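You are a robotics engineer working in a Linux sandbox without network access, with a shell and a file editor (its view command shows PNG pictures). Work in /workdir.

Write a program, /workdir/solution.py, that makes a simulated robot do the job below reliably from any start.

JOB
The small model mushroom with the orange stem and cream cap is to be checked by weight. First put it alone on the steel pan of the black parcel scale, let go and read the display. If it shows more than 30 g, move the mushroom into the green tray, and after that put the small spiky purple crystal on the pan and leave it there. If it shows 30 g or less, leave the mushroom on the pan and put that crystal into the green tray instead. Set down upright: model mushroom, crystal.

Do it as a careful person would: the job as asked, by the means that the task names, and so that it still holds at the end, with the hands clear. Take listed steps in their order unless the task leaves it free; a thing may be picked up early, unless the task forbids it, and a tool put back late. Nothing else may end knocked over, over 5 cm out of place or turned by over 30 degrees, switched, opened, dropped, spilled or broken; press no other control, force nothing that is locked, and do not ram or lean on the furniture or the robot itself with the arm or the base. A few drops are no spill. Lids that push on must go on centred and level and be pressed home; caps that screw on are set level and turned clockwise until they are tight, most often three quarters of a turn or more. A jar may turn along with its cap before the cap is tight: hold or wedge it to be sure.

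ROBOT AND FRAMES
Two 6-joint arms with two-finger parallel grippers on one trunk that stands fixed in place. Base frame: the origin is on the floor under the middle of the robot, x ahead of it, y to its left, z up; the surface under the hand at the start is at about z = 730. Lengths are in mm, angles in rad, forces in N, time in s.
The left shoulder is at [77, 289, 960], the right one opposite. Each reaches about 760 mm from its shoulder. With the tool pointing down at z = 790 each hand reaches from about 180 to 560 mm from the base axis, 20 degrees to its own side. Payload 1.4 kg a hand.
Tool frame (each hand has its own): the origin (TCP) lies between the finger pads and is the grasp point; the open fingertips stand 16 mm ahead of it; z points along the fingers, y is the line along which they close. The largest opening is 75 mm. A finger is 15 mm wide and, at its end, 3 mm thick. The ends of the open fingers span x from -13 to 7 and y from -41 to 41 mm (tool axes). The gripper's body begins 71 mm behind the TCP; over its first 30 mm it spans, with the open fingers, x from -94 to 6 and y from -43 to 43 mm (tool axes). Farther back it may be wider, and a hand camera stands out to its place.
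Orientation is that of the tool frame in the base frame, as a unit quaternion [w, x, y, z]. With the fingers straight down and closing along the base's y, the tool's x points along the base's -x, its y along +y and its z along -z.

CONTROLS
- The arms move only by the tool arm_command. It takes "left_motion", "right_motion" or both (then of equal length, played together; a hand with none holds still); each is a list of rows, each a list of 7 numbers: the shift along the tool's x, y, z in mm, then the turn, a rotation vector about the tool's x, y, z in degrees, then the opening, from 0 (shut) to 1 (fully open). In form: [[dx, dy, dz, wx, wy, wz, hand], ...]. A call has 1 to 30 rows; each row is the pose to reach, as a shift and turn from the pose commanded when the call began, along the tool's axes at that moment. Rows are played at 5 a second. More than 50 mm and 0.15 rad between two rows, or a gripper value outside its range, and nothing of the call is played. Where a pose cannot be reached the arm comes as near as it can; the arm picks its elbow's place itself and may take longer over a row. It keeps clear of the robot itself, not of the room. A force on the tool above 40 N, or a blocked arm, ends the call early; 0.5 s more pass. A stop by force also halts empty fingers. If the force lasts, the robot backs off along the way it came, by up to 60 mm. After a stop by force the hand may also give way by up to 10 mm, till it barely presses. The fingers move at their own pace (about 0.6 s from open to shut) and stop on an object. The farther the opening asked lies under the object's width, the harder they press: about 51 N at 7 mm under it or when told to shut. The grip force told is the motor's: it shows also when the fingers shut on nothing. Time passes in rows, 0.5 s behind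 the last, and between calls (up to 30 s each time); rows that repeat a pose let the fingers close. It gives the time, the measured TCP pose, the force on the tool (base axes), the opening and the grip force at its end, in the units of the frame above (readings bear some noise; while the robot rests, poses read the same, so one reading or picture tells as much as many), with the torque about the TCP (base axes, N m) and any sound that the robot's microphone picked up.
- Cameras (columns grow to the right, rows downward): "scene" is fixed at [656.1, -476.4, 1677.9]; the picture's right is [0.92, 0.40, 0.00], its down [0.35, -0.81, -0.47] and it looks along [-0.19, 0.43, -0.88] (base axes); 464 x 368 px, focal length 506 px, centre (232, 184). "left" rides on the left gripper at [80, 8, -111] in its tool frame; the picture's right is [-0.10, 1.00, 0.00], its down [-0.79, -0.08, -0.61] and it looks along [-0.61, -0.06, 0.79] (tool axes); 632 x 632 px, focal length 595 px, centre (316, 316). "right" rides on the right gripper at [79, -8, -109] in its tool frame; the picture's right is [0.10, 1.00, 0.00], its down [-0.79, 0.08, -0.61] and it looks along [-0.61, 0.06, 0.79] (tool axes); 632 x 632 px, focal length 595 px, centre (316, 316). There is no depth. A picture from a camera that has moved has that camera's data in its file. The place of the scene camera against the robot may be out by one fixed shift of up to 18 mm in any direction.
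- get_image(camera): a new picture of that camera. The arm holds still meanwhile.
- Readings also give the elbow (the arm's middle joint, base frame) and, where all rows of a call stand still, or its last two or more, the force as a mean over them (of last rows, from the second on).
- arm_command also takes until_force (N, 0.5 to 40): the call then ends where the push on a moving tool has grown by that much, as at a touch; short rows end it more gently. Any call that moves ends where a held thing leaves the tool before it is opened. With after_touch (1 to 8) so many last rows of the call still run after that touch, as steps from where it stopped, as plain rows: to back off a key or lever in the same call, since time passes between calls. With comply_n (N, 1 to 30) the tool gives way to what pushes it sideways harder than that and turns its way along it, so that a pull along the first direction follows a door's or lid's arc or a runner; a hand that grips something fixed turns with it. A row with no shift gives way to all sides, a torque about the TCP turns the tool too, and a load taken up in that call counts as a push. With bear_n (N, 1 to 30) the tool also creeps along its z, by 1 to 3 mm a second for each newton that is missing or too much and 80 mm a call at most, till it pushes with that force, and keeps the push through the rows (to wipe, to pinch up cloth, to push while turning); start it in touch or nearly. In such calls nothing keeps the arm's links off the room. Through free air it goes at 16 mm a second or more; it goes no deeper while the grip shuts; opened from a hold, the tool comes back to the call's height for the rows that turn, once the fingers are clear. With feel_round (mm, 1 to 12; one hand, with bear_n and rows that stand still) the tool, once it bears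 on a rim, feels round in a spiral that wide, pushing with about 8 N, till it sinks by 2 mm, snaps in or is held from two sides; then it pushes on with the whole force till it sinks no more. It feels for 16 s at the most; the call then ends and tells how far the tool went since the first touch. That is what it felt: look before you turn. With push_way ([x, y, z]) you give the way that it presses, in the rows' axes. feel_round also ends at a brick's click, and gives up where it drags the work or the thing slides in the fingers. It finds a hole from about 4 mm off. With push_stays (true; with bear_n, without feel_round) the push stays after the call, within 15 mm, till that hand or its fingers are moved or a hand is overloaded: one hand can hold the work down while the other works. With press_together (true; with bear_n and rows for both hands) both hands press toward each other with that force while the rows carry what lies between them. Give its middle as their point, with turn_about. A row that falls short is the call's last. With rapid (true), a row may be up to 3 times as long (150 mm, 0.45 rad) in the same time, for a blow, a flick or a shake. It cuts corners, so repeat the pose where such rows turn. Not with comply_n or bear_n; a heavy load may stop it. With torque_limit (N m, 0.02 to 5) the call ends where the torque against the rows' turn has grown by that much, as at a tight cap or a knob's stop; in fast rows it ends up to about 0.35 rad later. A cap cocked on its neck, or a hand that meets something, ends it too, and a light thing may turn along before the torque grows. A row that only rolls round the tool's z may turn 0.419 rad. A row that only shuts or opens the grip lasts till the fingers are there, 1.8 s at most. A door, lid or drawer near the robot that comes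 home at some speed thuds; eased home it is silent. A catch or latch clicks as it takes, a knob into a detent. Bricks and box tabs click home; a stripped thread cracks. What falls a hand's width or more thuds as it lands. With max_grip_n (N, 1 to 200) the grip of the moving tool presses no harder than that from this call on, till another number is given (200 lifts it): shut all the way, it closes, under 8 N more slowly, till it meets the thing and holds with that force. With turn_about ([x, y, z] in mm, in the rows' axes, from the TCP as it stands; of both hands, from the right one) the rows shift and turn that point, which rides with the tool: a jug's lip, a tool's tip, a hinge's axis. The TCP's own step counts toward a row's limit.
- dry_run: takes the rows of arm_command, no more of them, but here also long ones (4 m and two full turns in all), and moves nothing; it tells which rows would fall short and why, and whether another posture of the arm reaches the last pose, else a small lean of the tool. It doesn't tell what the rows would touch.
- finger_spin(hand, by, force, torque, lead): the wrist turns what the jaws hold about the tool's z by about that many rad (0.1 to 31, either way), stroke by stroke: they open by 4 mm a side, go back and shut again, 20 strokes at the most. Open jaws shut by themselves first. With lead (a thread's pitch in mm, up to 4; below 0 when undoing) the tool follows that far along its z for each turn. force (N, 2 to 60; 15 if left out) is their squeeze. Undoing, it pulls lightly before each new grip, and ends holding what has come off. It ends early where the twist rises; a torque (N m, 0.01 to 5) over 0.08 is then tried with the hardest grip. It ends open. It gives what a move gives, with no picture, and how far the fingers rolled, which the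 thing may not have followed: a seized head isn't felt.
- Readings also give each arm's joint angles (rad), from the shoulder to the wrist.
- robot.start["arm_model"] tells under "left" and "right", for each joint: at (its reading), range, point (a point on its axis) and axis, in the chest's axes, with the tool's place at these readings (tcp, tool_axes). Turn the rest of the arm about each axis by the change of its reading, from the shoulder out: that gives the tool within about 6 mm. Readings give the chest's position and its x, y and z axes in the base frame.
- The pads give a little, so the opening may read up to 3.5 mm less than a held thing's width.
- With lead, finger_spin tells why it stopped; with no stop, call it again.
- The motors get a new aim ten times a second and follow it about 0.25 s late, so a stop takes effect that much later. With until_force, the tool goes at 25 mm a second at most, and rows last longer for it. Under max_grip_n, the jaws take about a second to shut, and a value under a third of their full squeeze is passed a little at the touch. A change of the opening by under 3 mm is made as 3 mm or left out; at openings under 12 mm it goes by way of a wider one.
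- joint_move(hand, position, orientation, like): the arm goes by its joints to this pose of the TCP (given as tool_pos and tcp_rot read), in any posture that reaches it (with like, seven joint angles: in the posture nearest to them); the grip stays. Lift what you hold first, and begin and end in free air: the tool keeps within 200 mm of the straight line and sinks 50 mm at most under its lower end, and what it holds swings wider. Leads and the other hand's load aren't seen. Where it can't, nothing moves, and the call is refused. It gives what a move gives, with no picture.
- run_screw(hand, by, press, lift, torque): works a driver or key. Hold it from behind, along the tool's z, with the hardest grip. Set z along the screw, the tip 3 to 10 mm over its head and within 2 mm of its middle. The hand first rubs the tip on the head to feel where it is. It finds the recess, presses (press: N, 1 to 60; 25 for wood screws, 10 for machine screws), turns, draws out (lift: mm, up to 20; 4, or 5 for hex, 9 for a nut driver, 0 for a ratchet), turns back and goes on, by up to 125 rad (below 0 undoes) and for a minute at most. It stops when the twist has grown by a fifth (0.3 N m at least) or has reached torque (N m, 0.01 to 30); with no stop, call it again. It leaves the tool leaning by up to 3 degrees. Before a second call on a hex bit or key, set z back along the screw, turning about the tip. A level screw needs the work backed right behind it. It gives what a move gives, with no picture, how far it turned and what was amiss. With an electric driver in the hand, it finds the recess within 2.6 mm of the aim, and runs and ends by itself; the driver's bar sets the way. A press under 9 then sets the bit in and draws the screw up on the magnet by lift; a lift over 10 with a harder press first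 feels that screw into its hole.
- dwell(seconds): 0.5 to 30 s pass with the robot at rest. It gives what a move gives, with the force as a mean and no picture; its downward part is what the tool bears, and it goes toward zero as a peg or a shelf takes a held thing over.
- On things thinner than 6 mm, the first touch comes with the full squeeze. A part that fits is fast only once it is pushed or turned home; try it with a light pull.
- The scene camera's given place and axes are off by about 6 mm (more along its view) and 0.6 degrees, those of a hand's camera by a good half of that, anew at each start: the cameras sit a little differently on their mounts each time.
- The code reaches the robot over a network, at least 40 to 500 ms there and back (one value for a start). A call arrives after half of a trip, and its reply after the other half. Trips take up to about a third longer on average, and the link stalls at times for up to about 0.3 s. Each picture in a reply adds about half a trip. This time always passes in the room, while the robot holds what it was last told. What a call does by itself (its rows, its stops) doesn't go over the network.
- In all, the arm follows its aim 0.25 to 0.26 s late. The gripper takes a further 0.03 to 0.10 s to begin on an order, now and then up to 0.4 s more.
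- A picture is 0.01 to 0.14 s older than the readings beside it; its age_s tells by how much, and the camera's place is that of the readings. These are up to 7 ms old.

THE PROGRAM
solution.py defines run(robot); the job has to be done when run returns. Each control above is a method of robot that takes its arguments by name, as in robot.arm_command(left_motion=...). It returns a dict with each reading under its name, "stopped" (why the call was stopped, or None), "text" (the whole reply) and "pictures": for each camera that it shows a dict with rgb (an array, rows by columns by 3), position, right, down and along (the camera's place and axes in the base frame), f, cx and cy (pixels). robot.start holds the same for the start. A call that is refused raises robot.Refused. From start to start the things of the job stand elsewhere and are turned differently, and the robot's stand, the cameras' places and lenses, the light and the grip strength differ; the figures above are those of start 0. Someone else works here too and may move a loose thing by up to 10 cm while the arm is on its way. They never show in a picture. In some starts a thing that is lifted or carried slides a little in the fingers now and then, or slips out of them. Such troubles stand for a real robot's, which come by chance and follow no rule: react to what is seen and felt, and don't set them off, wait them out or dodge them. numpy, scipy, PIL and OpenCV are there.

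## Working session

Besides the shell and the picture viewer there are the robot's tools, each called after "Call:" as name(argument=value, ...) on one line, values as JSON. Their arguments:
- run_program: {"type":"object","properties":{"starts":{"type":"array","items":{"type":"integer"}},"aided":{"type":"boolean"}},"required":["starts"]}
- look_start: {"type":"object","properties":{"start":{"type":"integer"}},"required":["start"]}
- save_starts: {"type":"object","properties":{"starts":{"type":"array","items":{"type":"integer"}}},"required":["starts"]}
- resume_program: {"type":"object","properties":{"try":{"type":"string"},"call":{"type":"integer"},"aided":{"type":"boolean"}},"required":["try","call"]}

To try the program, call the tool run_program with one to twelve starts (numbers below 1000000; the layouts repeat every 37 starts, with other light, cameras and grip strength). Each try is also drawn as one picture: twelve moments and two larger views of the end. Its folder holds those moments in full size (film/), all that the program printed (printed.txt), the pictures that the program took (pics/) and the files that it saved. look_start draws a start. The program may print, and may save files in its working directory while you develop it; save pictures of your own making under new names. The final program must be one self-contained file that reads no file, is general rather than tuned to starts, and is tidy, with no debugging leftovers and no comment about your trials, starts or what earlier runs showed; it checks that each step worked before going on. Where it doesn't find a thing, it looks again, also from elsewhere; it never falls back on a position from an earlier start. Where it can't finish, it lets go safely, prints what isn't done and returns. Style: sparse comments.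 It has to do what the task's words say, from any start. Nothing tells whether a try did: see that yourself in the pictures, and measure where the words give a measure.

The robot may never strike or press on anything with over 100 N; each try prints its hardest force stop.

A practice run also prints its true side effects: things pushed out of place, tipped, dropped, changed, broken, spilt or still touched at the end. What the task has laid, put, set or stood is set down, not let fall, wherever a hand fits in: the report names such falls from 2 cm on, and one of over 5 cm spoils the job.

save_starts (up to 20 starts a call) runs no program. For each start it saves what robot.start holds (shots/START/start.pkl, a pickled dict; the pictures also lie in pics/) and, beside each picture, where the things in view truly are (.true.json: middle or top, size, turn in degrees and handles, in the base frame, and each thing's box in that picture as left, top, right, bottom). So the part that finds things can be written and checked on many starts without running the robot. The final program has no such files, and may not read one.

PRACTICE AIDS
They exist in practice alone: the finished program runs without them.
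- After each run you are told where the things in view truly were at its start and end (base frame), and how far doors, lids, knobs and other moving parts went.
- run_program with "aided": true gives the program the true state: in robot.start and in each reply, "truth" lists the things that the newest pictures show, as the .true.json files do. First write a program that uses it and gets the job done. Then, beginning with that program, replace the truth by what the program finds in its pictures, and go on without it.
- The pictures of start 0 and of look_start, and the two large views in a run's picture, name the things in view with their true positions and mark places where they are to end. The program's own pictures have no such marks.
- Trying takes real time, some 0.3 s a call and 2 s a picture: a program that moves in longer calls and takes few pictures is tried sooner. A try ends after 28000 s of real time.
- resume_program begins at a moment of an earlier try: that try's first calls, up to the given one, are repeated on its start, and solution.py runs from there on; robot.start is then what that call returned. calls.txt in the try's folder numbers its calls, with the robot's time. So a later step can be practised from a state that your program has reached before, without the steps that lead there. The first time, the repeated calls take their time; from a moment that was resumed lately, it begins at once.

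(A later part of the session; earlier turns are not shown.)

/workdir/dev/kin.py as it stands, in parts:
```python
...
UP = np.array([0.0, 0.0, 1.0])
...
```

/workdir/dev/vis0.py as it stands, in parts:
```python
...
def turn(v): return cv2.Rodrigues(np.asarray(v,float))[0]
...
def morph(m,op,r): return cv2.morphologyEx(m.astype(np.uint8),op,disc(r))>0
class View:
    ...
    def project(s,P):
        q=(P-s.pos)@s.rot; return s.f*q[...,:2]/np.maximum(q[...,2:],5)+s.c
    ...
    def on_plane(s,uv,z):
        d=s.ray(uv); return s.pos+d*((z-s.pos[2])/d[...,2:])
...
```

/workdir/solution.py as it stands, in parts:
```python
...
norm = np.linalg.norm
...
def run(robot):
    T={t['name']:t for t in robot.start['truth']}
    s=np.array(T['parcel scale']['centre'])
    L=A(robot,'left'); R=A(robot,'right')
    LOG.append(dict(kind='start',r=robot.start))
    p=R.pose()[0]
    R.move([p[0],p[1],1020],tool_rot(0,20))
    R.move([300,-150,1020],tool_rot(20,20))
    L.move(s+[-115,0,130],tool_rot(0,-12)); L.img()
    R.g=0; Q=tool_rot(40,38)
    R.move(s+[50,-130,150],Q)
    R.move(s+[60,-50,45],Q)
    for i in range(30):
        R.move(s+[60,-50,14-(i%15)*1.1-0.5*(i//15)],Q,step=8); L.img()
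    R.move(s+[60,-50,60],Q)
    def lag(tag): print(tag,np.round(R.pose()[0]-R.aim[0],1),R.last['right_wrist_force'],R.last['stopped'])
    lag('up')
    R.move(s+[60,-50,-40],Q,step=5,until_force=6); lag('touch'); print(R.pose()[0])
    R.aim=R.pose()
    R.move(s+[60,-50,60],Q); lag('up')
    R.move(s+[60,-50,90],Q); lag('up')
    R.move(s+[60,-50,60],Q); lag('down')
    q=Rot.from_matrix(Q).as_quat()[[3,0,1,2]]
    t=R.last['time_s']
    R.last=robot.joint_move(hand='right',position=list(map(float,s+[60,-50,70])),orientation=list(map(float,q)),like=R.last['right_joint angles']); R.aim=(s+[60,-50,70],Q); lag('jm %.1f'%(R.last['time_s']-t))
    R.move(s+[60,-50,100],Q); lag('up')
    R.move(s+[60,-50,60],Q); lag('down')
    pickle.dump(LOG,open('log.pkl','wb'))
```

View /workdir/view/a.png

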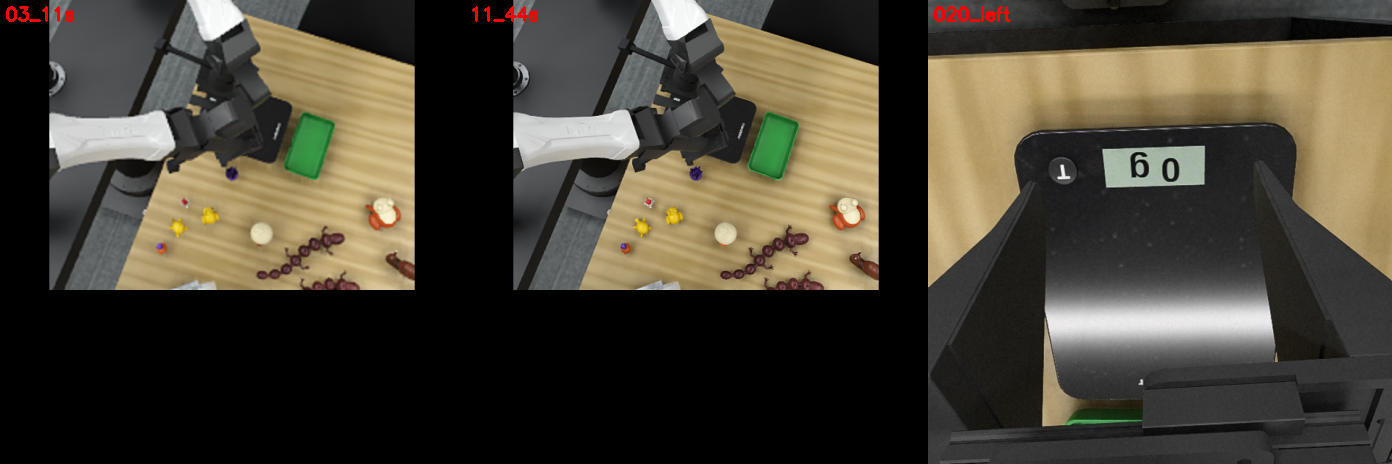

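```bash
cd /workdir; sed -i 's/L.move(s+\[-115,0,130\],tool_rot(0,-12))/L.move(s+[-140,90,170],tool_rot(-50,-5))/; s/s+\[60,-50,/s+[70,-55,/g; s/tool_rot(40,38)/tool_rot(75,35)/' solution.py
```

```text
(no output)
```

Call:
run_program(starts=[14], aided=true)

```text
start 14: the program ran to its end; ended at 59 s after 74 calls; force stops 0; side effects: none; picture: runs/007_start14/film.png
truly, at the start (base frame, mm): model mushroom middle [522.0, -160.0, 761.0], turned -107.0 degrees; parcel scale pan top [468.0, 90.0, 748.0], turned -90.0 degrees; finished parts tray middle [695.0, 152.0, 740.0], turned 90.0 degrees; model crystal middle [510.0, -67.0, 751.0], turned -166.0 degrees; parcel scale tare button middle [364.0, 35.0, 749.0], slid to -0.0 (shut 0.0, open 2.0); parcel scale middle [450.0, 90.0, 739.0], turned -90.0 degrees; ring diorama middle [450.0, -365.0, 829.0], turned -142.0 degrees; model cat middle [369.0, -268.0, 750.0], turned -126.0 degrees; model penguin middle [385.0, -150.0, 747.0], turned -144.0 degrees; model turtle middle [386.0, -208.0, 738.0], turned -121.0 degrees; model frog middle [450.0, -160.0, 745.0], turned -142.0 degrees
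truly, at the end (base frame, mm): model mushroom middle [522.0, -160.0, 761.0], turned -107.0 degrees; parcel scale pan top [468.0, 90.0, 748.0], turned -90.0 degrees; finished parts tray middle [695.0, 152.0, 740.0], turned 90.0 degrees; model crystal middle [510.0, -67.0, 751.0], turned -166.0 degrees; parcel scale middle [450.0, 90.0, 739.0], turned -90.0 degrees; parcel scale tare button middle [364.0, 35.0, 749.0], slid to -0.0 (shut 0.0, open 2.0); model frog middle [450.0, -160.0, 745.0], turned -142.0 degrees; model penguin middle [385.0, -150.0, 747.0], turned -144.0 degrees; first jointed lizard first link middle [706.0, -142.0, 738.0], turned to 14.0 degrees (shut -30.0, open 30.0); first jointed lizard second link middle [687.0, -165.0, 738.0], turned to 18.0 degrees (shut -30.0, open 30.0); jointed lizard middle [743.0, -118.0, 741.0], turned -152.0 degrees; first jointed lizard third link middle [674.0, -192.0, 737.0], turned to 8.0 degrees (shut -30.0, open 30.0); model turtle middle [386.0, -208.0, 738.0], turned -121.0 degrees; first jointed lizard fourth link middle [660.0, -217.0, 736.0], turned to -16.0 degrees (shut -30.0, open 30.0); first jointed lizard fifth link middle [637.0, -236.0, 736.0], turned to -22.0 degrees (shut -30.0, open 30.0); first jointed lizard sixth link middle [610.0, -248.0, 735.0], turned to -14.0 degrees (shut -30.0, open 30.0)
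truly, parts that move: parcel scale tare button slides from 0 (shut) to 2 (open) mm: -0 at the start, -0 to -0 on the way, -0 at the end; first jointed lizard sixth link turns from -30 (shut) to 30 (open) degrees: -14 at the start, -14 to -14 on the way, -14 at the end; first jointed lizard second link turns from -30 (shut) to 30 (open) degrees: 18 at the start, 18 to 18 on the way, 18 at the end; first jointed lizard first link turns from -30 (shut) to 30 (open) degrees: 14 at the start, 14 to 14 on the way, 14 at the end; first jointed lizard third link turns from -30 (shut) to 30 (open) degrees: 8 at the start, 8 to 8 on the way, 8 at the end; first jointed lizard fourth link turns from -30 (shut) to 30 (open) degrees: -16 at the start, -16 to -16 on the way, -16 at the end; first jointed lizard fifth link turns from -30 (shut) to 30 (open) degrees: -22 at the start, -22 to -22 on the way, -22 at the end
up [-1.3 -1.4 -9. ] [6.4, 3.3, -2.1] None
stopped in row 6 (right hand): the force on the tool changed by as much as was asked; the commanded pose now lies on the row's line, as far along as the tool got
touch [ 1.   0.6 85.6] [-2.1, -2.2, -0.9] stopped in row 6 (right hand): the force on the tool changed by as much as was asked; the commanded pose now lies on the row's line, as far along as the tool got
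[521.   35.6 784.6]
up [-3.1 -2.5 -8.7] [2.8, 1.7, -2.2] None
up [-2.5 -2.5 -9.5] [-0.6, -0.2, -2.6] None
down [ 3.1  2.  14.3] [0.6, 0.5, 2.5] None
jm 1.0 [ 0.8 -1.7  2.3] [-9.9, -6.3, 1.1] None
up [ -2.5  -2.8 -13.2] [3.3, 1.8, -2.5] None
down [ 3.7  1.8 11.7] [-4.2, -1.3, 1.7] None
```

```bash
cd /workdir; cat > dev/t6.py <<'E'
import sys,pickle,glob,json; sys.path.insert(0,'dev')
from vis0 import *
L=pickle.load(open('runs/007_start14/log.pkl','rb'))
ims=[]
for e in L:
    if e['kind']!='img': continue
    v=View(e['pic'])
    m=morph((v.a<-0.13)&(v.a>-0.3)&(v.l>-0.5)&(v.b>0.1),cv2.MORPH_OPEN,1); cs=cv2.findContours(m.astype(np.uint8),0,1)[0]; c=max(cs,key=cv2.contourArea)[:,0]
    P=v.on_plane(c,748); (cx,cy),(w,h),an=cv2.minAreaRect(P[:,:2].astype(np.float32)); an=np.radians((an+45)%90-45)
    X,Y=np.meshgrid(np.linspace(20,-20,160),np.linspace(40,-40,320),indexing='ij')
    uv=v.project(np.stack([X,Y,0*X],-1)@turn(UP*an).T+[cx,cy,748]).astype(np.float32); g=cv2.remap(v.rgb[...,1],uv,None,2)
    m=cv2.threshold(g,0,1,cv2.THRESH_OTSU)[1]; c=max(cv2.findContours(m,0,1)[0],key=cv2.contourArea)[:,0]
    q=np.float32([c[np.argmax(c@d)] for d in((-1,-1),(1,-1),(1,1),(-1,1))])
    ims.append(cv2.warpPerspective(g,cv2.getPerspectiveTransform(q,np.float32([[0,0],[239,0],[239,95],[0,95]])),(240,96)))
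pickle.dump(ims,open('dev/lcd.pkl','wb'))
ims=[np.pad(i,3) for i in ims]+[np.pad(ims[0],3)]
cv2.imwrite('view/a.png',cv2.resize(np.vstack([np.hstack(ims[i:i+8]) for i in range(0,32,8)]),None,fx=.7,fy=.7))
E
python3 dev/t6.py
```

```text
(no output)
```

View /workdir/view/a.png

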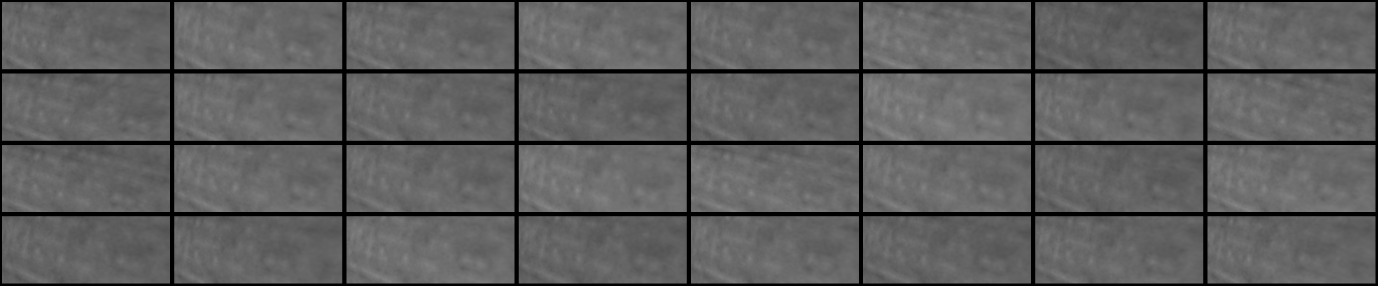

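```bash
cd /workdir; sed -i 's/    X,Y=np.meshgrid(np.linspace(20,-20,160),np.linspace(40,-40,320),indexing=.ij.)/    cx,cy,an=364,90,0; X,Y=np.meshgrid(np.linspace(45,-45,360),np.linspace(65,-65,520),indexing="ij")/; s/c=max(cv2.findContours(m,0,1)\[0\],key=cv2.contourArea)\[:,0\]$/c=min(cv2.findContours(m,0,1)[0],key=lambda c:abs(cv2.contourArea(c)-24000)+200*norm(c[:,0].mean(0)-[260,180]))[:,0]/' dev/t6.py; python3 dev/t6.py
```

```text
(no output)
```

View /workdir/view/a.png

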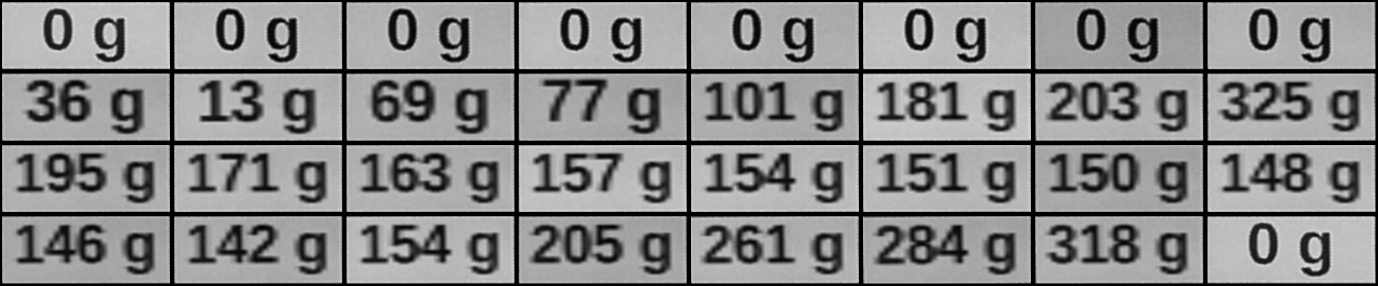

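```bash
cd /workdir; cat > dev/glyphs.py <<'E'
import pickle,cv2,numpy as np
ims=pickle.load(open('dev/lcd.pkl','rb'))[8:]
vals=[36,13,69,77,101,181,203,325,195,171,163,157,154,151,150,148,146,142,154,205,261,284,318]
def cell(im,n,i,dx=0,dy=0,size=(44,64)):
    pitch=46.5 if n<3 else 44.0; k=pitch/44
    cx=120+pitch*(i+0.5-(n+1.6)/2)+dx; cy=43+dy
    M=np.float32([[k,0,cx-k*21.5],[0,k,cy-k*31.5]])
    c=cv2.warpAffine(im.astype(np.float32),M,size,flags=cv2.WARP_INVERSE_MAP|1)
    hi,lo=np.percentile(im,70),np.percentile(im,2)
    return np.clip((hi-c)/(hi-lo),0,1).astype(np.float32)
S={d:[] for d in range(10)}
for im,v in zip(ims,vals):
    for i,ch in enumerate(str(v)): S[int(ch)].append((im,len(str(v)),i))
T=[]
for d in range(10):
    t=np.mean([cell(*s) for s in S[d]],0)
    for _ in range(2):
        b=[min(((dx,dy) for dx in range(-4,5) for dy in range(-3,4)),key=lambda o:((cell(*s,*o)-t)**2).sum()) for s in S[d]]
        t=np.mean([cell(*s,*o) for s,o in zip(S[d],b)],0)
    T.append(cv2.resize(t,(9,13),interpolation=cv2.INTER_AREA))
txt='\n'.join(' '.join(''.join('.:+#'[int(min(3,x*3.3+.35))] for x in t[r]) for t in T) for r in range(13))
print(txt); open('dev/glyphs.txt','w').write(txt)
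E
python3 dev/glyphs.py
mkdir -p src; cat > src/1_base.py <<'E'
"""Weighs the model mushroom on the parcel scale, then sorts it and the crystal by the reading.

Places are kept in the scene camera's frame (mm), and each arm is registered to it on the scale.
A tool state is [x, y, z, heading, bank, tilt]; a positive tilt points the fingers forward.
"""

from collections import namedtuple

import cv2
import numpy as np
from numpy.linalg import norm
from scipy import ndimage
from scipy.optimize import least_squares, minimize
from scipy.spatial.transform import Rotation

UP = np.array([0.0, 0.0, 1.0])
TABLE = 730.0
PAN = TABLE + 18
TRAY_FLOOR = TABLE + 4
TRAY_RIM = TABLE + 20
OVERHEAD = TABLE + 270
SCALE_SIZE = (220, 170)
TRAY_SIZE = (160, 90)
PAN_MIDDLE = 18
DISPLAY_MIDDLE = -86
LIMIT_G = 30


class Trouble(Exception):
    """A step did not work."""


# ---------------------------------------------------------------- geometry

def turn(vector):
    return cv2.Rodrigues(np.asarray(vector, float))[0]


def unit(vector):
    return vector / norm(vector)


def level(heading):
    return np.stack([np.cos(heading), np.sin(heading), np.zeros_like(heading)], -1)


def angle(a, b):
    return np.arctan2(norm(np.cross(a, b)), a @ b)


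def swing(a, b):
    """Rotation vector that turns direction a into direction b."""
    axis = np.cross(a, b)
    return axis / (norm(axis) + 1e-12) * angle(a, b)


def frames(states):
    angles = states[..., 3:].reshape(-1, 3) * [1, 1, -1]
    rot = Rotation.from_euler("ZXY", angles).as_matrix() * [-1, 1, -1]
    return rot.reshape(states.shape[:-1] + (3, 3))


def state_of(point, rot):
    return np.r_[point, Rotation.from_matrix(rot * [-1, 1, -1]).as_euler("ZXY") * [1, 1, -1]]


def moved(states, shift):
    states = np.array(states, float)
    states[..., :3] += shift
    return states


def span(a, b):
    return np.maximum(norm((a - b)[..., :3], axis=-1), 280 * norm((a - b)[..., 3:], axis=-1))


def slab(size, corner, z):
    way = level(np.radians(np.add.outer([0, 90, 180, 270], np.linspace(0.01, 89.99, 6)).ravel()))
    return np.sign(way) * (np.array([*size, 0]) / 2 - corner) + corner * way + z * UP


def lathe(profile, sides=32):
    way = level(np.linspace(0, 2 * np.pi, sides, endpoint=False))
    return np.vstack([radius * way + z * UP for radius, z in profile])


def spheroid(radius, half_height, z):
    angles = np.linspace(np.arcsin(max(-0.995, -z / half_height)), 1.47, 15)
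    return lathe(zip(radius * np.cos(angles), z + half_height * np.sin(angles)), 40)


class Place(namedtuple("Place", "x y yaw")):
    """Where a flat-bottomed thing stands."""

    def to_room(self, points):
        return np.asarray(points, float) @ turn(UP * self.yaw).T + [self.x, self.y, 0]

    def to_own(self, points):
        return (points - [self.x, self.y, 0]) @ turn(UP * self.yaw)

    def beyond(self, points, size):
        over = np.abs(self.to_own(points)[..., :2]) - np.array(size) / 2
        return norm(np.maximum(over, 0), axis=-1) + np.minimum(over.max(-1), 0)


Kind = namedtuple("Kind", "name colour foot body cap radius height grip opening widths stand_off rest")
Pose = namedtuple("Pose", "foot axis")

MUSHROOM = Kind(
    "mushroom", "orange", foot=spheroid(19.5, 5, 2), body=lathe([(9.5, 5), (7.5, 36)]),
    cap=spheroid(25.2, 14, 46), radius=25, height=61, grip=44, opening=75, widths=(38, 54),
    stand_off=(55, 32), rest=0.13)
CRYSTAL = Kind(
    "crystal", "purple", foot=spheroid(15, 4.5, 3), body=lathe([(10, 5), (14.5, 22), (5, 38)]),
    cap=None, radius=17, height=42, grip=19, opening=56, widths=(12, 37),
    stand_off=(35, 48), rest=0.0)
KINDS = (MUSHROOM, CRYSTAL)

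SCALE_SHAPE = slab(SCALE_SIZE, 20, PAN - 0.5)
TRAY_SHAPE = np.vstack([slab(TRAY_SIZE, 11, TRAY_RIM), slab((155, 85), 11, TABLE + 6)])
RING_RADIUS, RING_WIDTH, RING_MIDDLE = 95, 50, TABLE + 103
RING_SHAPE = lathe([(RING_RADIUS, -RING_WIDTH / 2), (RING_RADIUS, RING_WIDTH / 2)])[:, [0, 2, 1]] + RING_MIDDLE * UP


def posed(shape, pose):
    return shape @ turn(swing(UP, pose.axis)).T + pose.foot


def grip_point(kind, pose):
    return pose.foot + kind.grip * pose.axis


def stands(pose):
    return angle(pose.axis, UP) < 0.5


E
cat > src/2_view.py <<'E'
# ---------------------------------------------------------------- pictures

def morph(mask, operation, radius):
    kernel = cv2.getStructuringElement(cv2.MORPH_ELLIPSE, (2 * radius + 1, 2 * radius + 1))
    return cv2.morphologyEx(mask.astype(np.uint8), operation, kernel) > 0


def contours(mask, least=0):
    found = cv2.findContours(mask.astype(np.uint8), cv2.RETR_EXTERNAL, cv2.CHAIN_APPROX_NONE)[0]
    return sorted((c[:, 0] for c in found if cv2.contourArea(c) >= least), key=cv2.contourArea, reverse=True)


def hull(pixels):
    return cv2.convexHull(pixels.astype(np.float32), returnPoints=False)[:, 0]


def paint(canvas, pixels, value=1):
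    corners = np.clip(pixels[hull(pixels)], -4000, 4000)
    cv2.fillConvexPoly(canvas, np.round(corners * 8).astype(np.int32), value, shift=3)
    return canvas


def outward(corners):
    sides = np.roll(corners, -1, axis=0) - corners
    return sides[:, ::-1] * [1, -1] / (norm(sides, axis=1, keepdims=True) + 1e-9)


def outside(pixels, probes):
    """Signed distance of the probes from the convex outline of the pixels."""
    corners = pixels[hull(pixels)]
    normals = outward(corners)
    return (probes @ normals.T - np.sum(normals * corners, axis=1)).max(axis=1)


def sample(image, pixels, fill=0.0):
    return cv2.remap(image.astype(np.float32), pixels.astype(np.float32), None, cv2.INTER_LINEAR, borderValue=fill)


def unhidden(pixels):
    """How many pixels a point lies inside the part of a hand picture that open fingers leave free."""
    u, v = pixels[..., 0], pixels[..., 1]
    ahead = np.minimum(np.minimum(u, 631 - u), 225 - v)
    between = np.minimum(np.minimum(u - 190, 445 - u), 495 - v)
    return np.minimum(v, np.maximum(ahead, between))


class View:
    """A picture with its camera. Colours are taken relative to the wood of the table."""

    def __init__(self, picture, wood=None):
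        self.rgb = np.ascontiguousarray(picture["rgb"], np.uint8)
        self.position = np.array(picture["position"], float)
        self.rot = Rotation.from_matrix(np.array([picture[k] for k in ("right", "down", "along")]).T).as_matrix()
        self.f = picture["f"]
        self.centre = np.array([picture["cx"], picture["cy"]]) - 0.5
        self.smooth = cv2.GaussianBlur(self.rgb.astype(np.float32), (0, 0), 0.8)
        log = np.log(self.smooth + 10)
        tan = cv2.inRange(cv2.cvtColor(self.rgb, cv2.COLOR_RGB2HSV), (13, 40, 70), (33, 160, 255)) > 0
        if wood is None or tan.mean() > 0.12:
            wood = np.median(log[tan] if tan.any() else log.reshape(-1, 3), axis=0)
        self.reference = wood
        log -= wood
        self.light = light = log[..., 1]
        red, blue = log[..., 0] - light, log[..., 2] - light
        self.wood = (abs(red - 0.02) < 0.13) & (abs(blue + 0.08) < 0.28) & (light > -1.2)
        self.grey = (abs(red + 0.12) < 0.18) & (abs(blue - 0.39) < 0.22)
        self.white = self.grey & (blue > 0.26) & (light > -0.15)
        self.cream = (abs(red + 0.08) < 0.11) & (abs(blue - 0.22) < 0.13) & (light > 0.05)
        self.green = (red < -0.35) & (blue < 0.12) & (light > -1.5)
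        self.purple = (blue > 0.6) & (red > -0.05) & (blue - red > 0.45)
        self.orange = (red > 0.36) & (blue < 0.02)

    def project(self, points):
        local = (points - self.position) @ self.rot
        return self.f * local[..., :2] / np.maximum(local[..., 2:], 5) + self.centre

    def ray(self, pixels):
        flat = (np.asarray(pixels, float) - self.centre) / self.f
        return np.concatenate([flat, np.ones_like(flat[..., :1])], axis=-1) @ self.rot.T

    def on_plane(self, pixels, z):
        rays = self.ray(pixels)
        return self.position + rays * (z - self.position[2]) / np.minimum(rays[..., 2:], -1e-3)

    def blank(self):
        return np.zeros(self.light.shape, np.uint8)

    def table(self):
        patches = contours(morph(self.wood, cv2.MORPH_OPEN, 3), 2500)
        return paint(self.blank(), np.vstack(patches)) > 0 if patches else self.blank() > 0

    def footprints(self, mask, z):
        return [self.on_plane(c, z)[:, :2].astype(np.float32) for c in contours(mask, 12)]


# ---------------------------------------------------------------- finding things from above

def find_box(view, mask, size, z):
    for outline in view.footprints(mask, z):
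        middle, sides, degrees = cv2.minAreaRect(outline)
        fits = np.allclose(sorted(sides, reverse=True), size, atol=13)
        if fits and cv2.contourArea(outline) > 0.88 * sides[0] * sides[1]:
            return Place(*middle, np.radians(degrees + (0 if sides[0] > sides[1] else 90)))
    return None


def find_tray(view):
    return find_box(view, morph(view.green, cv2.MORPH_CLOSE, 1), TRAY_SIZE, TRAY_RIM - 4)


def find_scale(view):
    dark = view.grey & (view.light < -0.5) & morph(view.table(), cv2.MORPH_ERODE, 2)
    dark = ndimage.binary_fill_holes(morph(dark, cv2.MORPH_CLOSE, 1))
    place = find_box(view, morph(dark, cv2.MORPH_OPEN, 5), SCALE_SIZE, PAN)
    if place is None:
        return None
    window = slab((16, 50), 7, PAN) + [DISPLAY_MIDDLE, 0, 0]
    both = (place, place._replace(yaw=place.yaw - np.pi))
    return max(both, key=lambda p: sample(view.light, view.project(p.to_room(window))[None]).mean())


def spot(view, kind):
    """Grip points of the blobs in a picture from above that may be this thing, likeliest first."""
    z = TABLE + kind.grip + 3
    found = []
    if kind is CRYSTAL:
        for outline in view.footprints(morph(view.purple, cv2.MORPH_CLOSE, 1), z):
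            found.append((abs(np.log(cv2.contourArea(cv2.convexHull(outline)) / 1000)), outline))
    else:
        ground = cv2.medianBlur(view.rgb[..., 2].copy(), int(view.f / 16) * 2 + 1)
        caps = morph(view.cream & (view.smooth[..., 2] > 1.24 * ground), cv2.MORPH_OPEN, 2)
        stems = view.on_plane(np.argwhere(view.orange)[:, ::-1], z)[:, :2]
        pixel = ((view.position[2] - z) / view.f) ** 2
        for outline in view.footprints(caps, z):
            middle, sides, _ = cv2.minAreaRect(outline)
            stem = pixel * np.sum(norm(stems - middle, axis=1) < 62)
            ragged = abs(cv2.contourArea(outline) / (np.pi / 4 * sides[0] * sides[1]) - 1)
            lying = 0.2 + abs(min(sides) - 29) / 25 + (stem < 250)
            flaw = abs(max(sides) - 50) / 25 + min(abs(min(sides) - 48) / 25, lying)
            found.append((flaw + 2 * ragged + max(0, stem - 1100) / 1000, outline))
    found.sort(key=lambda item: item[0])
    return [np.r_[cv2.minAreaRect(outline)[0], z] for flaw, outline in found if flaw < 0.7]


def find_ring(views, near):
    """Place of the tall white ring, from its outline in weighted views."""
    maps, seeds = [], []
    for view, ignore, weight in views:
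        white = morph(view.white & ~ignore, cv2.MORPH_OPEN, 3)
        wood = view.wood.astype(np.uint8)
        for outline in contours(white, 150)[:3]:
            paint(wood, outline, 0)
            seeds.append(view.on_plane(outline.mean(axis=0), RING_MIDDLE + 30)[:2])
        votes = cv2.resize(np.float32(white) - wood, None, fx=0.5, fy=0.5, interpolation=cv2.INTER_AREA)
        maps.append((view, votes * weight * (2 * norm(view.position - near) / view.f) ** 2))

    def cost(x):
        shape = Place(x[0], x[1], x[2] / 100).to_room(RING_SHAPE)
        covers = (paint(np.zeros(m.shape, np.uint8), v.project(shape) / 2 - 0.25) for v, m in maps)
        return -sum(float(m[c > 0].sum()) for c, (_, m) in zip(covers, maps))

    steps = (-70, -35, 0, 35, 70)
    starts = [np.array([x + dx, y + dy, yaw]) for x, y in seeds if norm([x, y] - near[:2]) < 420
              for dx in steps for dy in steps for yaw in range(0, 314, 35)]
    fits = [minimize(cost, x, method="Nelder-Mead",
                     options={"initial_simplex": x + 25 * np.eye(4, 3), "xatol": 0.7, "fatol": 20})
            for x in sorted(starts, key=cost)[:8]]
    best = min(fits, key=lambda fit: fit.fun, default=None)
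    return Place(best.x[0], best.x[1], best.x[2] / 100) if best is not None and best.fun < -600 else None


# ---------------------------------------------------------------- measuring with a hand camera

def finger_tip(view, expected):
    u, v = np.round(expected).astype(int)
    labels, _ = ndimage.label(view.light[v - 35:v + 65, u - 60:u + 60] < -0.6)
    finger = (labels == labels[-1, 60]) & (labels > 0)
    widths = finger.sum(axis=1)
    top = np.argmax(widths >= 3)
    if 3 <= top <= 70 and 9 < widths[top + 10] < 26 and 18 < widths[top + 25] < 42:
        return np.array([u - 60 + np.nonzero(finger[top + 3])[0].mean(), v - 35 + top])
    return None


def register(view, pivot, scale, tray):
    """The camera's shift and turn about the pivot, and the tray's place, that fit the picture."""
    position, rot = view.position, view.rot

    def border(mask):
        edge = mask & ~morph(mask, cv2.MORPH_ERODE, 1) & morph(view.wood, cv2.MORPH_DILATE, 4)
        pixels = np.argwhere(edge)[::2, ::-1].astype(float)
        return pixels[unhidden(pixels) > 2]

    def nudged(x):
        return Place(*(np.array(tray) + x[6:] * [5, 5, 0.02]))

    def misses(x, edges):
        skew = turn(x[3:6] * 0.06)
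        view.position, view.rot = pivot + skew @ (position - pivot) + x[:3] * [15, 15, 8], skew @ rot
        shapes = (scale.to_room(SCALE_SHAPE), nudged(x).to_room(TRAY_SHAPE))
        return [outside(view.project(shape), pixels) + 0.5 for shape, pixels in zip(shapes, edges)]

    def residuals(x, edges, width):
        off = np.concatenate(misses(x, edges)) / width
        return np.r_[0.6 * off / np.sqrt(1 + off ** 2), x]

    borders = [border(morph(view.grey, cv2.MORPH_OPEN, 3)), border(morph(view.green, cv2.MORPH_OPEN, 2))]
    fits = []
    for x in np.vstack([np.zeros(9), np.eye(9)[3:6], -np.eye(9)[3:6]]):
        for width in (25, 10, 4, 1.5):
            close = [pixels[abs(off) < 3 * width] for pixels, off in zip(borders, misses(x, borders))]
            x = least_squares(residuals, x, args=(close, width), max_nfev=12).x
        fits.append(([int(np.sum(abs(off) < 2)) for off in misses(x, borders)], x))
    hits, x = max(fits, key=lambda fit: sum(fit[0]) - 2 * fit[1] @ fit[1])
    misses(x, borders)
    if hits[0] < 120 or abs(x).max() > 3.5:
        return None
    return x[:3] * [15, 15, 8], turn(x[3:6] * 0.06), nudged(x) if hits[1] > 60 else None


def match_blob(view, kind, outline, axis):
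    """Pose with this axis whose silhouette covers the blob, and how well it does."""
    size = np.ptp(outline, axis=0).max()
    low = np.maximum(outline.min(axis=0) - 0.5 * size, 0)
    high = np.minimum(outline.max(axis=0) + 0.5 * size, view.light.shape[::-1])
    zoom = 56 / size
    blob = np.zeros(np.ceil((high - low) * zoom).astype(int)[::-1], np.uint8)
    cv2.fillPoly(blob, [np.round((outline - low) * zoom * 8).astype(np.int32)], 1, shift=3)
    middle = np.argwhere(blob).mean(axis=0)[::-1]
    aim, depth = low + middle / zoom, view.f * zoom * np.sqrt(1000 / blob.sum())
    for _ in range(4):
        pose = Pose(view.position + view.ray(aim) * depth - 14 * axis, axis)
        drawn = np.zeros_like(blob)
        parts = [(kind.foot, 1), (kind.body, 1)]
        if kind.cap is not None and (view.position - pose.foot) @ axis > 20:
            parts.append((kind.cap, 0))
        for shape, value in parts:
            paint(drawn, (view.project(posed(shape, pose)) - low) * zoom, value)
        if drawn.sum() < 30:
            return 0.0, pose
        aim = aim + (middle - np.argwhere(drawn).mean(axis=0)[::-1]) / zoom
        depth *= np.sqrt(drawn.sum() / blob.sum())
    return (drawn & blob).sum() / (drawn | blob).sum(), pose


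def rim(view, shape, pose):
    """Points of the shape on its silhouette, their pixels and their outward normals."""
    pixels = view.project(posed(shape, pose))
    order = hull(pixels)
    normals = outward(pixels[order])
    normals += np.roll(normals, 1, axis=0)
    return shape[order], pixels[order], normals / (norm(normals, axis=1, keepdims=True) + 1e-9)


def contrast(view, pixels, normals, step):
    change = sample(view.smooth, pixels + step * normals, np.nan) - sample(view.smooth, pixels - step * normals, np.nan)
    return np.nan_to_num(norm(change, axis=-1))


def find_edges(view, shape, pose, reach, mask):
    _, pixels, normals = rim(view, shape, pose)
    steps = np.arange(-reach, reach + 0.1, 0.5)
    normals = normals[:, None]
    probes = pixels[:, None] + normals * steps[:, None]
    strength = contrast(view, probes, normals, 1) * np.exp(-0.5 * (steps / reach) ** 2)
    if mask is not None:
        strength *= (sample(mask, probes - 3 * normals) > 0.5) & (sample(mask, probes + 3.5 * normals) < 0.5)
    clear = strength.max(axis=1) > 7
    return probes[np.arange(len(probes)), strength.argmax(axis=1)][clear], clear.mean()


def lean_to_cap(view, kind, pose, slack):
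    """Leans the pose so that the cap's outline lies on the strongest edges."""
    points, _, normals = rim(view, kind.cap, pose)
    grid = np.linspace(-1, 1, 25) * (2 + kind.grip * slack)
    shifts = np.stack(np.meshgrid(grid, grid, 2 * grid[::3]), axis=-1).reshape(-1, 3)
    shifts = shifts @ (turn(swing(view.rot[:, 2], unit(grip_point(kind, pose) - view.position))) @ view.rot).T
    pixels = view.project(posed(points, pose) + shifts[:, None])
    score = np.sqrt(np.minimum(contrast(view, pixels, normals, 2), 50)).mean(axis=1)
    shift = shifts[np.argmax(score - 0.01 * (shifts @ pose.axis) ** 2)]
    return Pose(pose.foot + shift, pose.axis)


def refine(view, kind, pose, expected, slack):
    """Fits the outlines of foot and cap; slack (rad) is how far the axis may be from the expected one."""
    mask = getattr(view, kind.colour)
    across = turn(swing(UP, expected))[:, :2]

    def pose_of(x):
        return Pose(x[:3], unit(expected + across @ x[3:]))

    def residuals(x, parts, start):
        off = np.concatenate([outside(view.project(posed(shape, pose_of(x))), edges) for shape, edges in parts])
        return np.r_[off / (1 + off ** 2) ** 0.4, x[3:] / slack * 2, (x[:3] - start) / 10]

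    def fit(parts):
        x = np.r_[pose.foot, pose.axis @ across / (pose.axis @ expected)]
        return pose_of(least_squares(residuals, x, args=(parts, pose.foot), x_scale=[1, 1, 1, 0.02, 0.02], max_nfev=15).x)

    zoom = view.f / norm(pose.foot - view.position)
    for reach in (4, 2):
        pose = fit([(kind.foot, find_edges(view, kind.foot, pose, max(4, reach * zoom), mask)[0])])
    cap_pose = lean_to_cap(view, kind, pose, slack) if kind.cap is not None else None
    for reach in (1.5, 0.8):
        edges, share = find_edges(view, kind.foot, pose, max(3, reach * zoom), mask)
        parts = [(kind.foot, edges)]
        if kind.cap is not None:
            parts.append((kind.cap, find_edges(view, kind.cap, cap_pose, max(3, reach * zoom), None)[0]))
        pose = cap_pose = fit(parts)
    return pose if share > 0.25 else None


def sightings(view, kind, axes, slack):
    """Poses of all that looks like this thing in a hand picture; the first of the axes is preferred."""
    found = []
    for outline in contours(morph(getattr(view, kind.colour), cv2.MORPH_CLOSE, 2), 150)[:4]:
        if kind.cap is None:
            outline = outline[hull(outline)]
        matches = [match_blob(view, kind, outline, axis) for axis in axes]
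        matches[0] = (matches[0][0] + 0.04, matches[0][1])
        overlap, pose = max(matches, key=lambda match: match[0])
        pose = refine(view, kind, pose, pose.axis, slack) if overlap > 0.6 else None
        if pose is not None:
            found.append(pose)
    return found


# ---------------------------------------------------------------- the display

DIGITS = """
@GLYPHS@
"""
GLYPHS = [cv2.resize(np.float32([[".:+#".index(c) for c in row] for row in rows]), (44, 64), interpolation=cv2.INTER_CUBIC)
          for rows in zip(*(line.split() for line in DIGITS.strip().splitlines()))]


def display_face(view, scale):
    """The display window, upright and 240 by 96 pixels, or None where it is not wholly seen."""
    ahead, left = np.meshgrid(np.arange(36, -23, -0.25), np.arange(52, -52, -0.25), indexing="ij")
    points = scale.to_room(np.stack([ahead + DISPLAY_MIDDLE, left, np.full_like(left, PAN)], axis=-1))
    patch = cv2.GaussianBlur(sample(view.rgb[..., 1], view.project(points)), (0, 0), 1)
    dark, bright = np.percentile(patch, [30, 93])
    for outline in contours(patch > (dark + bright) / 2, 18000):
        corners = np.float32([outline[np.argmax(outline @ way)] for way in ((-1, -1), (1, -1), (1, 1), (-1, 1))])
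        sides = norm(corners - np.roll(corners, -1, axis=0), axis=1)
        if np.allclose(sides, [243, 96, 243, 96], rtol=0.12):
            warp = cv2.getPerspectiveTransform(corners, np.float32([[0, 0], [239, 0], [239, 95], [0, 95]]))
            return cv2.warpPerspective(patch, warp, (240, 96))
    return None


def read_face(face):
    """The grams shown. The text is centred, so its width tells the number of digits."""
    paper = cv2.blur(np.percentile(face[4:-4], 95, axis=0)[None].astype(np.float32), (31, 1))
    ink = 1 - np.float32(face) / np.maximum(paper, 1)
    columns = np.nonzero(np.sum(ink[8:-8, 6:-6] > 0.55 * np.percentile(ink, 97), axis=0) > 2)[0]
    if len(columns) == 0:
        return None
    count = int(round((np.ptp(columns) - 66) / 45))
    if not 1 <= count <= 3:
        return None
    zoom = 1.057 if count < 3 else 1.0
    grams = 0
    for i in range(count):
        middle = 120 + 44 * zoom * (i - 0.3 - count / 2)
        warp = np.float32([[zoom, 0, middle - 27.5 * zoom], [0, zoom, 43 - 36.5 * zoom]])
        cell = cv2.warpAffine(ink, warp, (56, 74), flags=cv2.WARP_INVERSE_MAP | cv2.INTER_LINEAR)
        scores = [cv2.matchTemplate(cell, glyph, cv2.TM_CCOEFF_NORMED).max() for glyph in GLYPHS]
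        second, best = np.sort(scores)[-2:]
        if best < 0.8 or best - second < 0.03:
            return None
        grams = 10 * grams + int(np.argmax(scores))
    return grams


E
cat > dev/build.py <<'E'
import glob,sys
s=''.join(open(f).read() for f in sorted(glob.glob('/workdir/src/*.py'))).replace('@GLYPHS@',open('/workdir/dev/glyphs.txt').read()).rstrip()+'\n'
open('/workdir/dev/main.py','w').write(s)
for a in sys.argv[1:]:
    if a!='final': s+='\n\n'+open(f'/workdir/dev/{a}.py').read()
if sys.argv[1:]: open('/workdir/solution.py','w').write(s)
E
python3 dev/build.py; cat > dev/e_scene.py <<'E'
import sys,pickle,glob,json; sys.path.insert(0,'dev')
from main import *
np.set_printoptions(precision=0,suppress=True,linewidth=170)
print([read_face(f) for f in pickle.load(open('dev/lcd.pkl','rb'))])
for s in sorted(int(p.split('/')[1]) for p in glob.glob('shots/*')):
    d=pickle.load(open(f'shots/{s}/start.pkl','rb')); v=View(d['pictures']['scene'])
    T={t['name']:t for t in json.load(open(f'shots/{s}/pics/000_scene.true.json'))['things'][::-1]}
    sc,tr=find_scale(v),find_tray(v); t=T['finished parts tray']
    off=np.array(tr[:2])-t['centre'][:2]
    def e(p,n): return np.array(p[:2])-T[n]['centre'][:2]-off
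    print(s,'off',off,'yaw %.1f'%((np.degrees(tr.yaw)-t['yaw']+90)%180-90),'scale',sc and (e(sc,'parcel scale'),round(float(np.degrees(sc.yaw)),1)),'m',*[e(p,'model mushroom') for p in spot(v,MUSHROOM)],'c',*[e(p,'model crystal') for p in spot(v,CRYSTAL)])
E
python3 dev/e_scene.py | sed 's/array//g'
```

```text
.:++#+:.. ..:++:... .:++++:.. .:+##+:.. ...:+++.. :++###+:. .:+##+:.. +######+: .:+##+:.. .:+##+:..
:#####+:. :+###:... :#####+:. :##+###:. ...:##+.. :##++++:. :+#####:. +++++##+: :##++##:. :##+##+:.
:#+:.+#:: :#++#:... +#+::+#+: +#:..+#+: ..:+##+.. :#+...... :#+:.:+:: .....+#:. +#+..+#+: +#:..+#+:
+#:..+#+: .::+#:... ::...+#+: .....+#+: ..+#+#+.. :#+:..... +#:...... ....+#+.. +#+..+#+: +#:..+#+:
+#:..+#+: ..:+#:... ....:+#:: ...:+#+:. .:++:++.. :#####+.. +#++++:.. ...:#+:.. :++++#+:. +#:..+#+:
+#:..:#+: ..:+#:... ...:+#+.. ..:##+:.. :++::++.. :##++##+: +###+##:. ...+#+... .+####+.. +#+::+##:
+#:..:#+: ..:+#:... ..:+#+:.. ..::+##:. ++:.:++.. .:...+##: +#+:.+#+: ..:+#:... :#+::+#+: :+#####+:
+#:..:#+: ..:+#:... .:+#+.... .....:#+: +#+++##+: .....:##+ +#:..:#+: ..+#+.... +#:..:#+: ..:::+#+:
:#+..+#+: ...+#:... :##:..... ++:..:#+: ++######+ :+:..:##: +#+..:#+: ..+#:.... +#:..:##: .:...+#+:
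:##++##:. .::+#+::. +#++::::. +#++:+#+: ....:+#:. :#+++##+: :##+:+#+: .:+#:.... :#+::+#+: :#+++##:.
.:+###+.. :######+: +######+: :+####+:. ....:++.. .+####+.. .:####+:. .:++:.... .+####+:. .+####+..
...::.... .:::::::. ::::::::. ..::::... ......:.. ..::::... ...:::... ..::..... ..::::... ..:::....
......... ......... ......... ......... ......... ......... ......... ......... ......... .........
[0, 0, 0, 0, 0, 0, 0, 0, 36, 13, 69, 77, 101, 181, 203, 325, 195, 171, 163, 157, 154, 151, 150, 148, 146, 142, 154, 205, 261, 284, 318]
0 off [2. 6.] yaw -0.5 scale (([-1., -3.]), 0.0) m [-2. -1.] c [ 0. -7.]
1 off [9. 7.] yaw 1.1 scale None m [ 2. -4.] c [ 0. -2.]
2 off [ 1. 13.] yaw 0.8 scale None m [ 5. -3.] c [ 4. -5.]
3 off [5. 5.] yaw 0.3 scale (([-3., -3.]), -0.5) m [-1. -3.] c [-8. -6.]
4 off [-2. -4.] yaw -0.7 scale None m [-2. -7.] c [-4.  1.]
5 off [-22.  -7.] yaw 0.3 scale (([-0., -2.]), -0.1) m [ 6. -1.] [266. 215.] c [-1. -3.]
6 off [ 20. -15.] yaw 0.4 scale (([-3., -3.]), 0.2) m [-3. -6.] [ -68. -130.] c [-2. -5.]
7 off [ 9. 11.] yaw -0.3 scale (([-2., -1.]), -0.6) m [-1. -1.] c [-3. -4.]
8 off [-2.  5.] yaw 0.1 scale None m [ 5. -0.] c [4. 5.]
9 off [-11. -13.] yaw -0.6 scale (([-1., -1.]), -0.5) m [-1. -1.] c [-4. -6.]
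10 off [1. 9.] yaw 0.2 scale (([-3., -3.]), -0.2) m [-1. -1.] c [-0. -9.]
11 off [-5.  9.] yaw 0.7 scale (([-1., -4.]), 0.1) m [ 6. -2.] [262. 188.] c [-1. -6.]
12 off [ 3. -1.] yaw 0.5 scale (([-2., -3.]), 0.0) m [ 1. -3.] [ 29. -86.] c [-4. -7.]
13 off [-7. -7.] yaw 0.5 scale (([-2., -3.]), 0.5) m [ 2. -3.] c [-1. -5.]
14 off [-9.  1.] yaw 0.8 scale (([ 0., -6.]), 0.7) m [ 3. -1.] c [ 2. -8.]
15 off [2. 5.] yaw 0.1 scale (([-2., -1.]), -0.2) m [-2. -2.] c [-3. -6.]
16 off [13. -1.] yaw 0.3 scale (([-4., -2.]), 0.1) m [-2. -4.] c [-8. -5.]
17 off [ 6. 13.] yaw 0.9 scale (([-2., -6.]), 0.8) m [ 3. -2.] c [-3. -8.]
18 off [13. -5.] yaw -0.2 scale None m [-2. -4.] [  -4. -134.] c [-7.  0.]
19 off [10. -2.] yaw 0.5 scale (([-3., -3.]), 0.8) m [ 0. -5.] c [-2. -7.]
20 off [9. 7.] yaw -0.5 scale None m [-6. -2.] c
21 off [13.  2.] yaw -0.0 scale (([-2., -1.]), -0.7) m [-3. -5.] c
22 off [12. 11.] yaw 0.9 scale None m [ 2. -1.] [-46. -88.] c [ 1. -7.]
23 off [14. -4.] yaw 0.0 scale (([-0., -4.]), 0.0) m [ 1. -1.] c [ 0. -5.]
24 off [15.  9.] yaw -0.2 scale (([-5., -4.]), 0.4) m [-0. -8.] c [-4. -8.]
25 off [4. 8.] yaw 1.0 scale (([-6., -4.]), 0.3) m [ -1. -10.] c [-10.  -9.]
26 off [-3.  7.] yaw 0.4 scale (([-1., -4.]), 0.3) m [ 2. -4.] c [ 3. -8.]
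37 off [-10.   9.] yaw -0.2 scale None m [ 0. -3.] c
38 off [-6. 13.] yaw 0.5 scale (([ 1., -3.]), 0.4) m [ 1. -0.] c [-2. -6.]
39 off [-6.  9.] yaw 0.6 scale (([-1., -5.]), 0.3) m [ 2. -5.] c [-3. -8.]
40 off [ 9. 14.] yaw 0.5 scale (([-1., -3.]), -0.0) m [ 0. -3.] c [-2. -5.]
41 off [ 6. -3.] yaw -0.8 scale None m [-1.  0.] c
42 off [  9. -15.] yaw 0.0 scale None m [ 1. -5.] c [-3. -5.]
43 off [-15.   4.] yaw 0.4 scale None m [264. 188.] [3. 0.] [576. 199.] c [-2. -2.]
44 off [ 9. -2.] yaw 0.5 scale (([ 0., -2.]), 0.7) m [ 3. -1.] c [ 7. -1.]
45 off [4. 5.] yaw 0.7 scale None m c [-3. -3.]
46 off [-15.   2.] yaw -0.5 scale (([ 1., -1.]), -0.0) m [0. 2.] c [ 3. -4.]
47 off [8. 1.] yaw -0.2 scale None m [-2. -5.] c [ 2. -2.]
48 off [-16.  -5.] yaw -0.4 scale (([0., 1.]), -0.3) m [-0.  3.] c
49 off [-0. -3.] yaw 0.7 scale (([-1.,  3.]), -0.1) m [-4.  1.] c [2. 9.]
```

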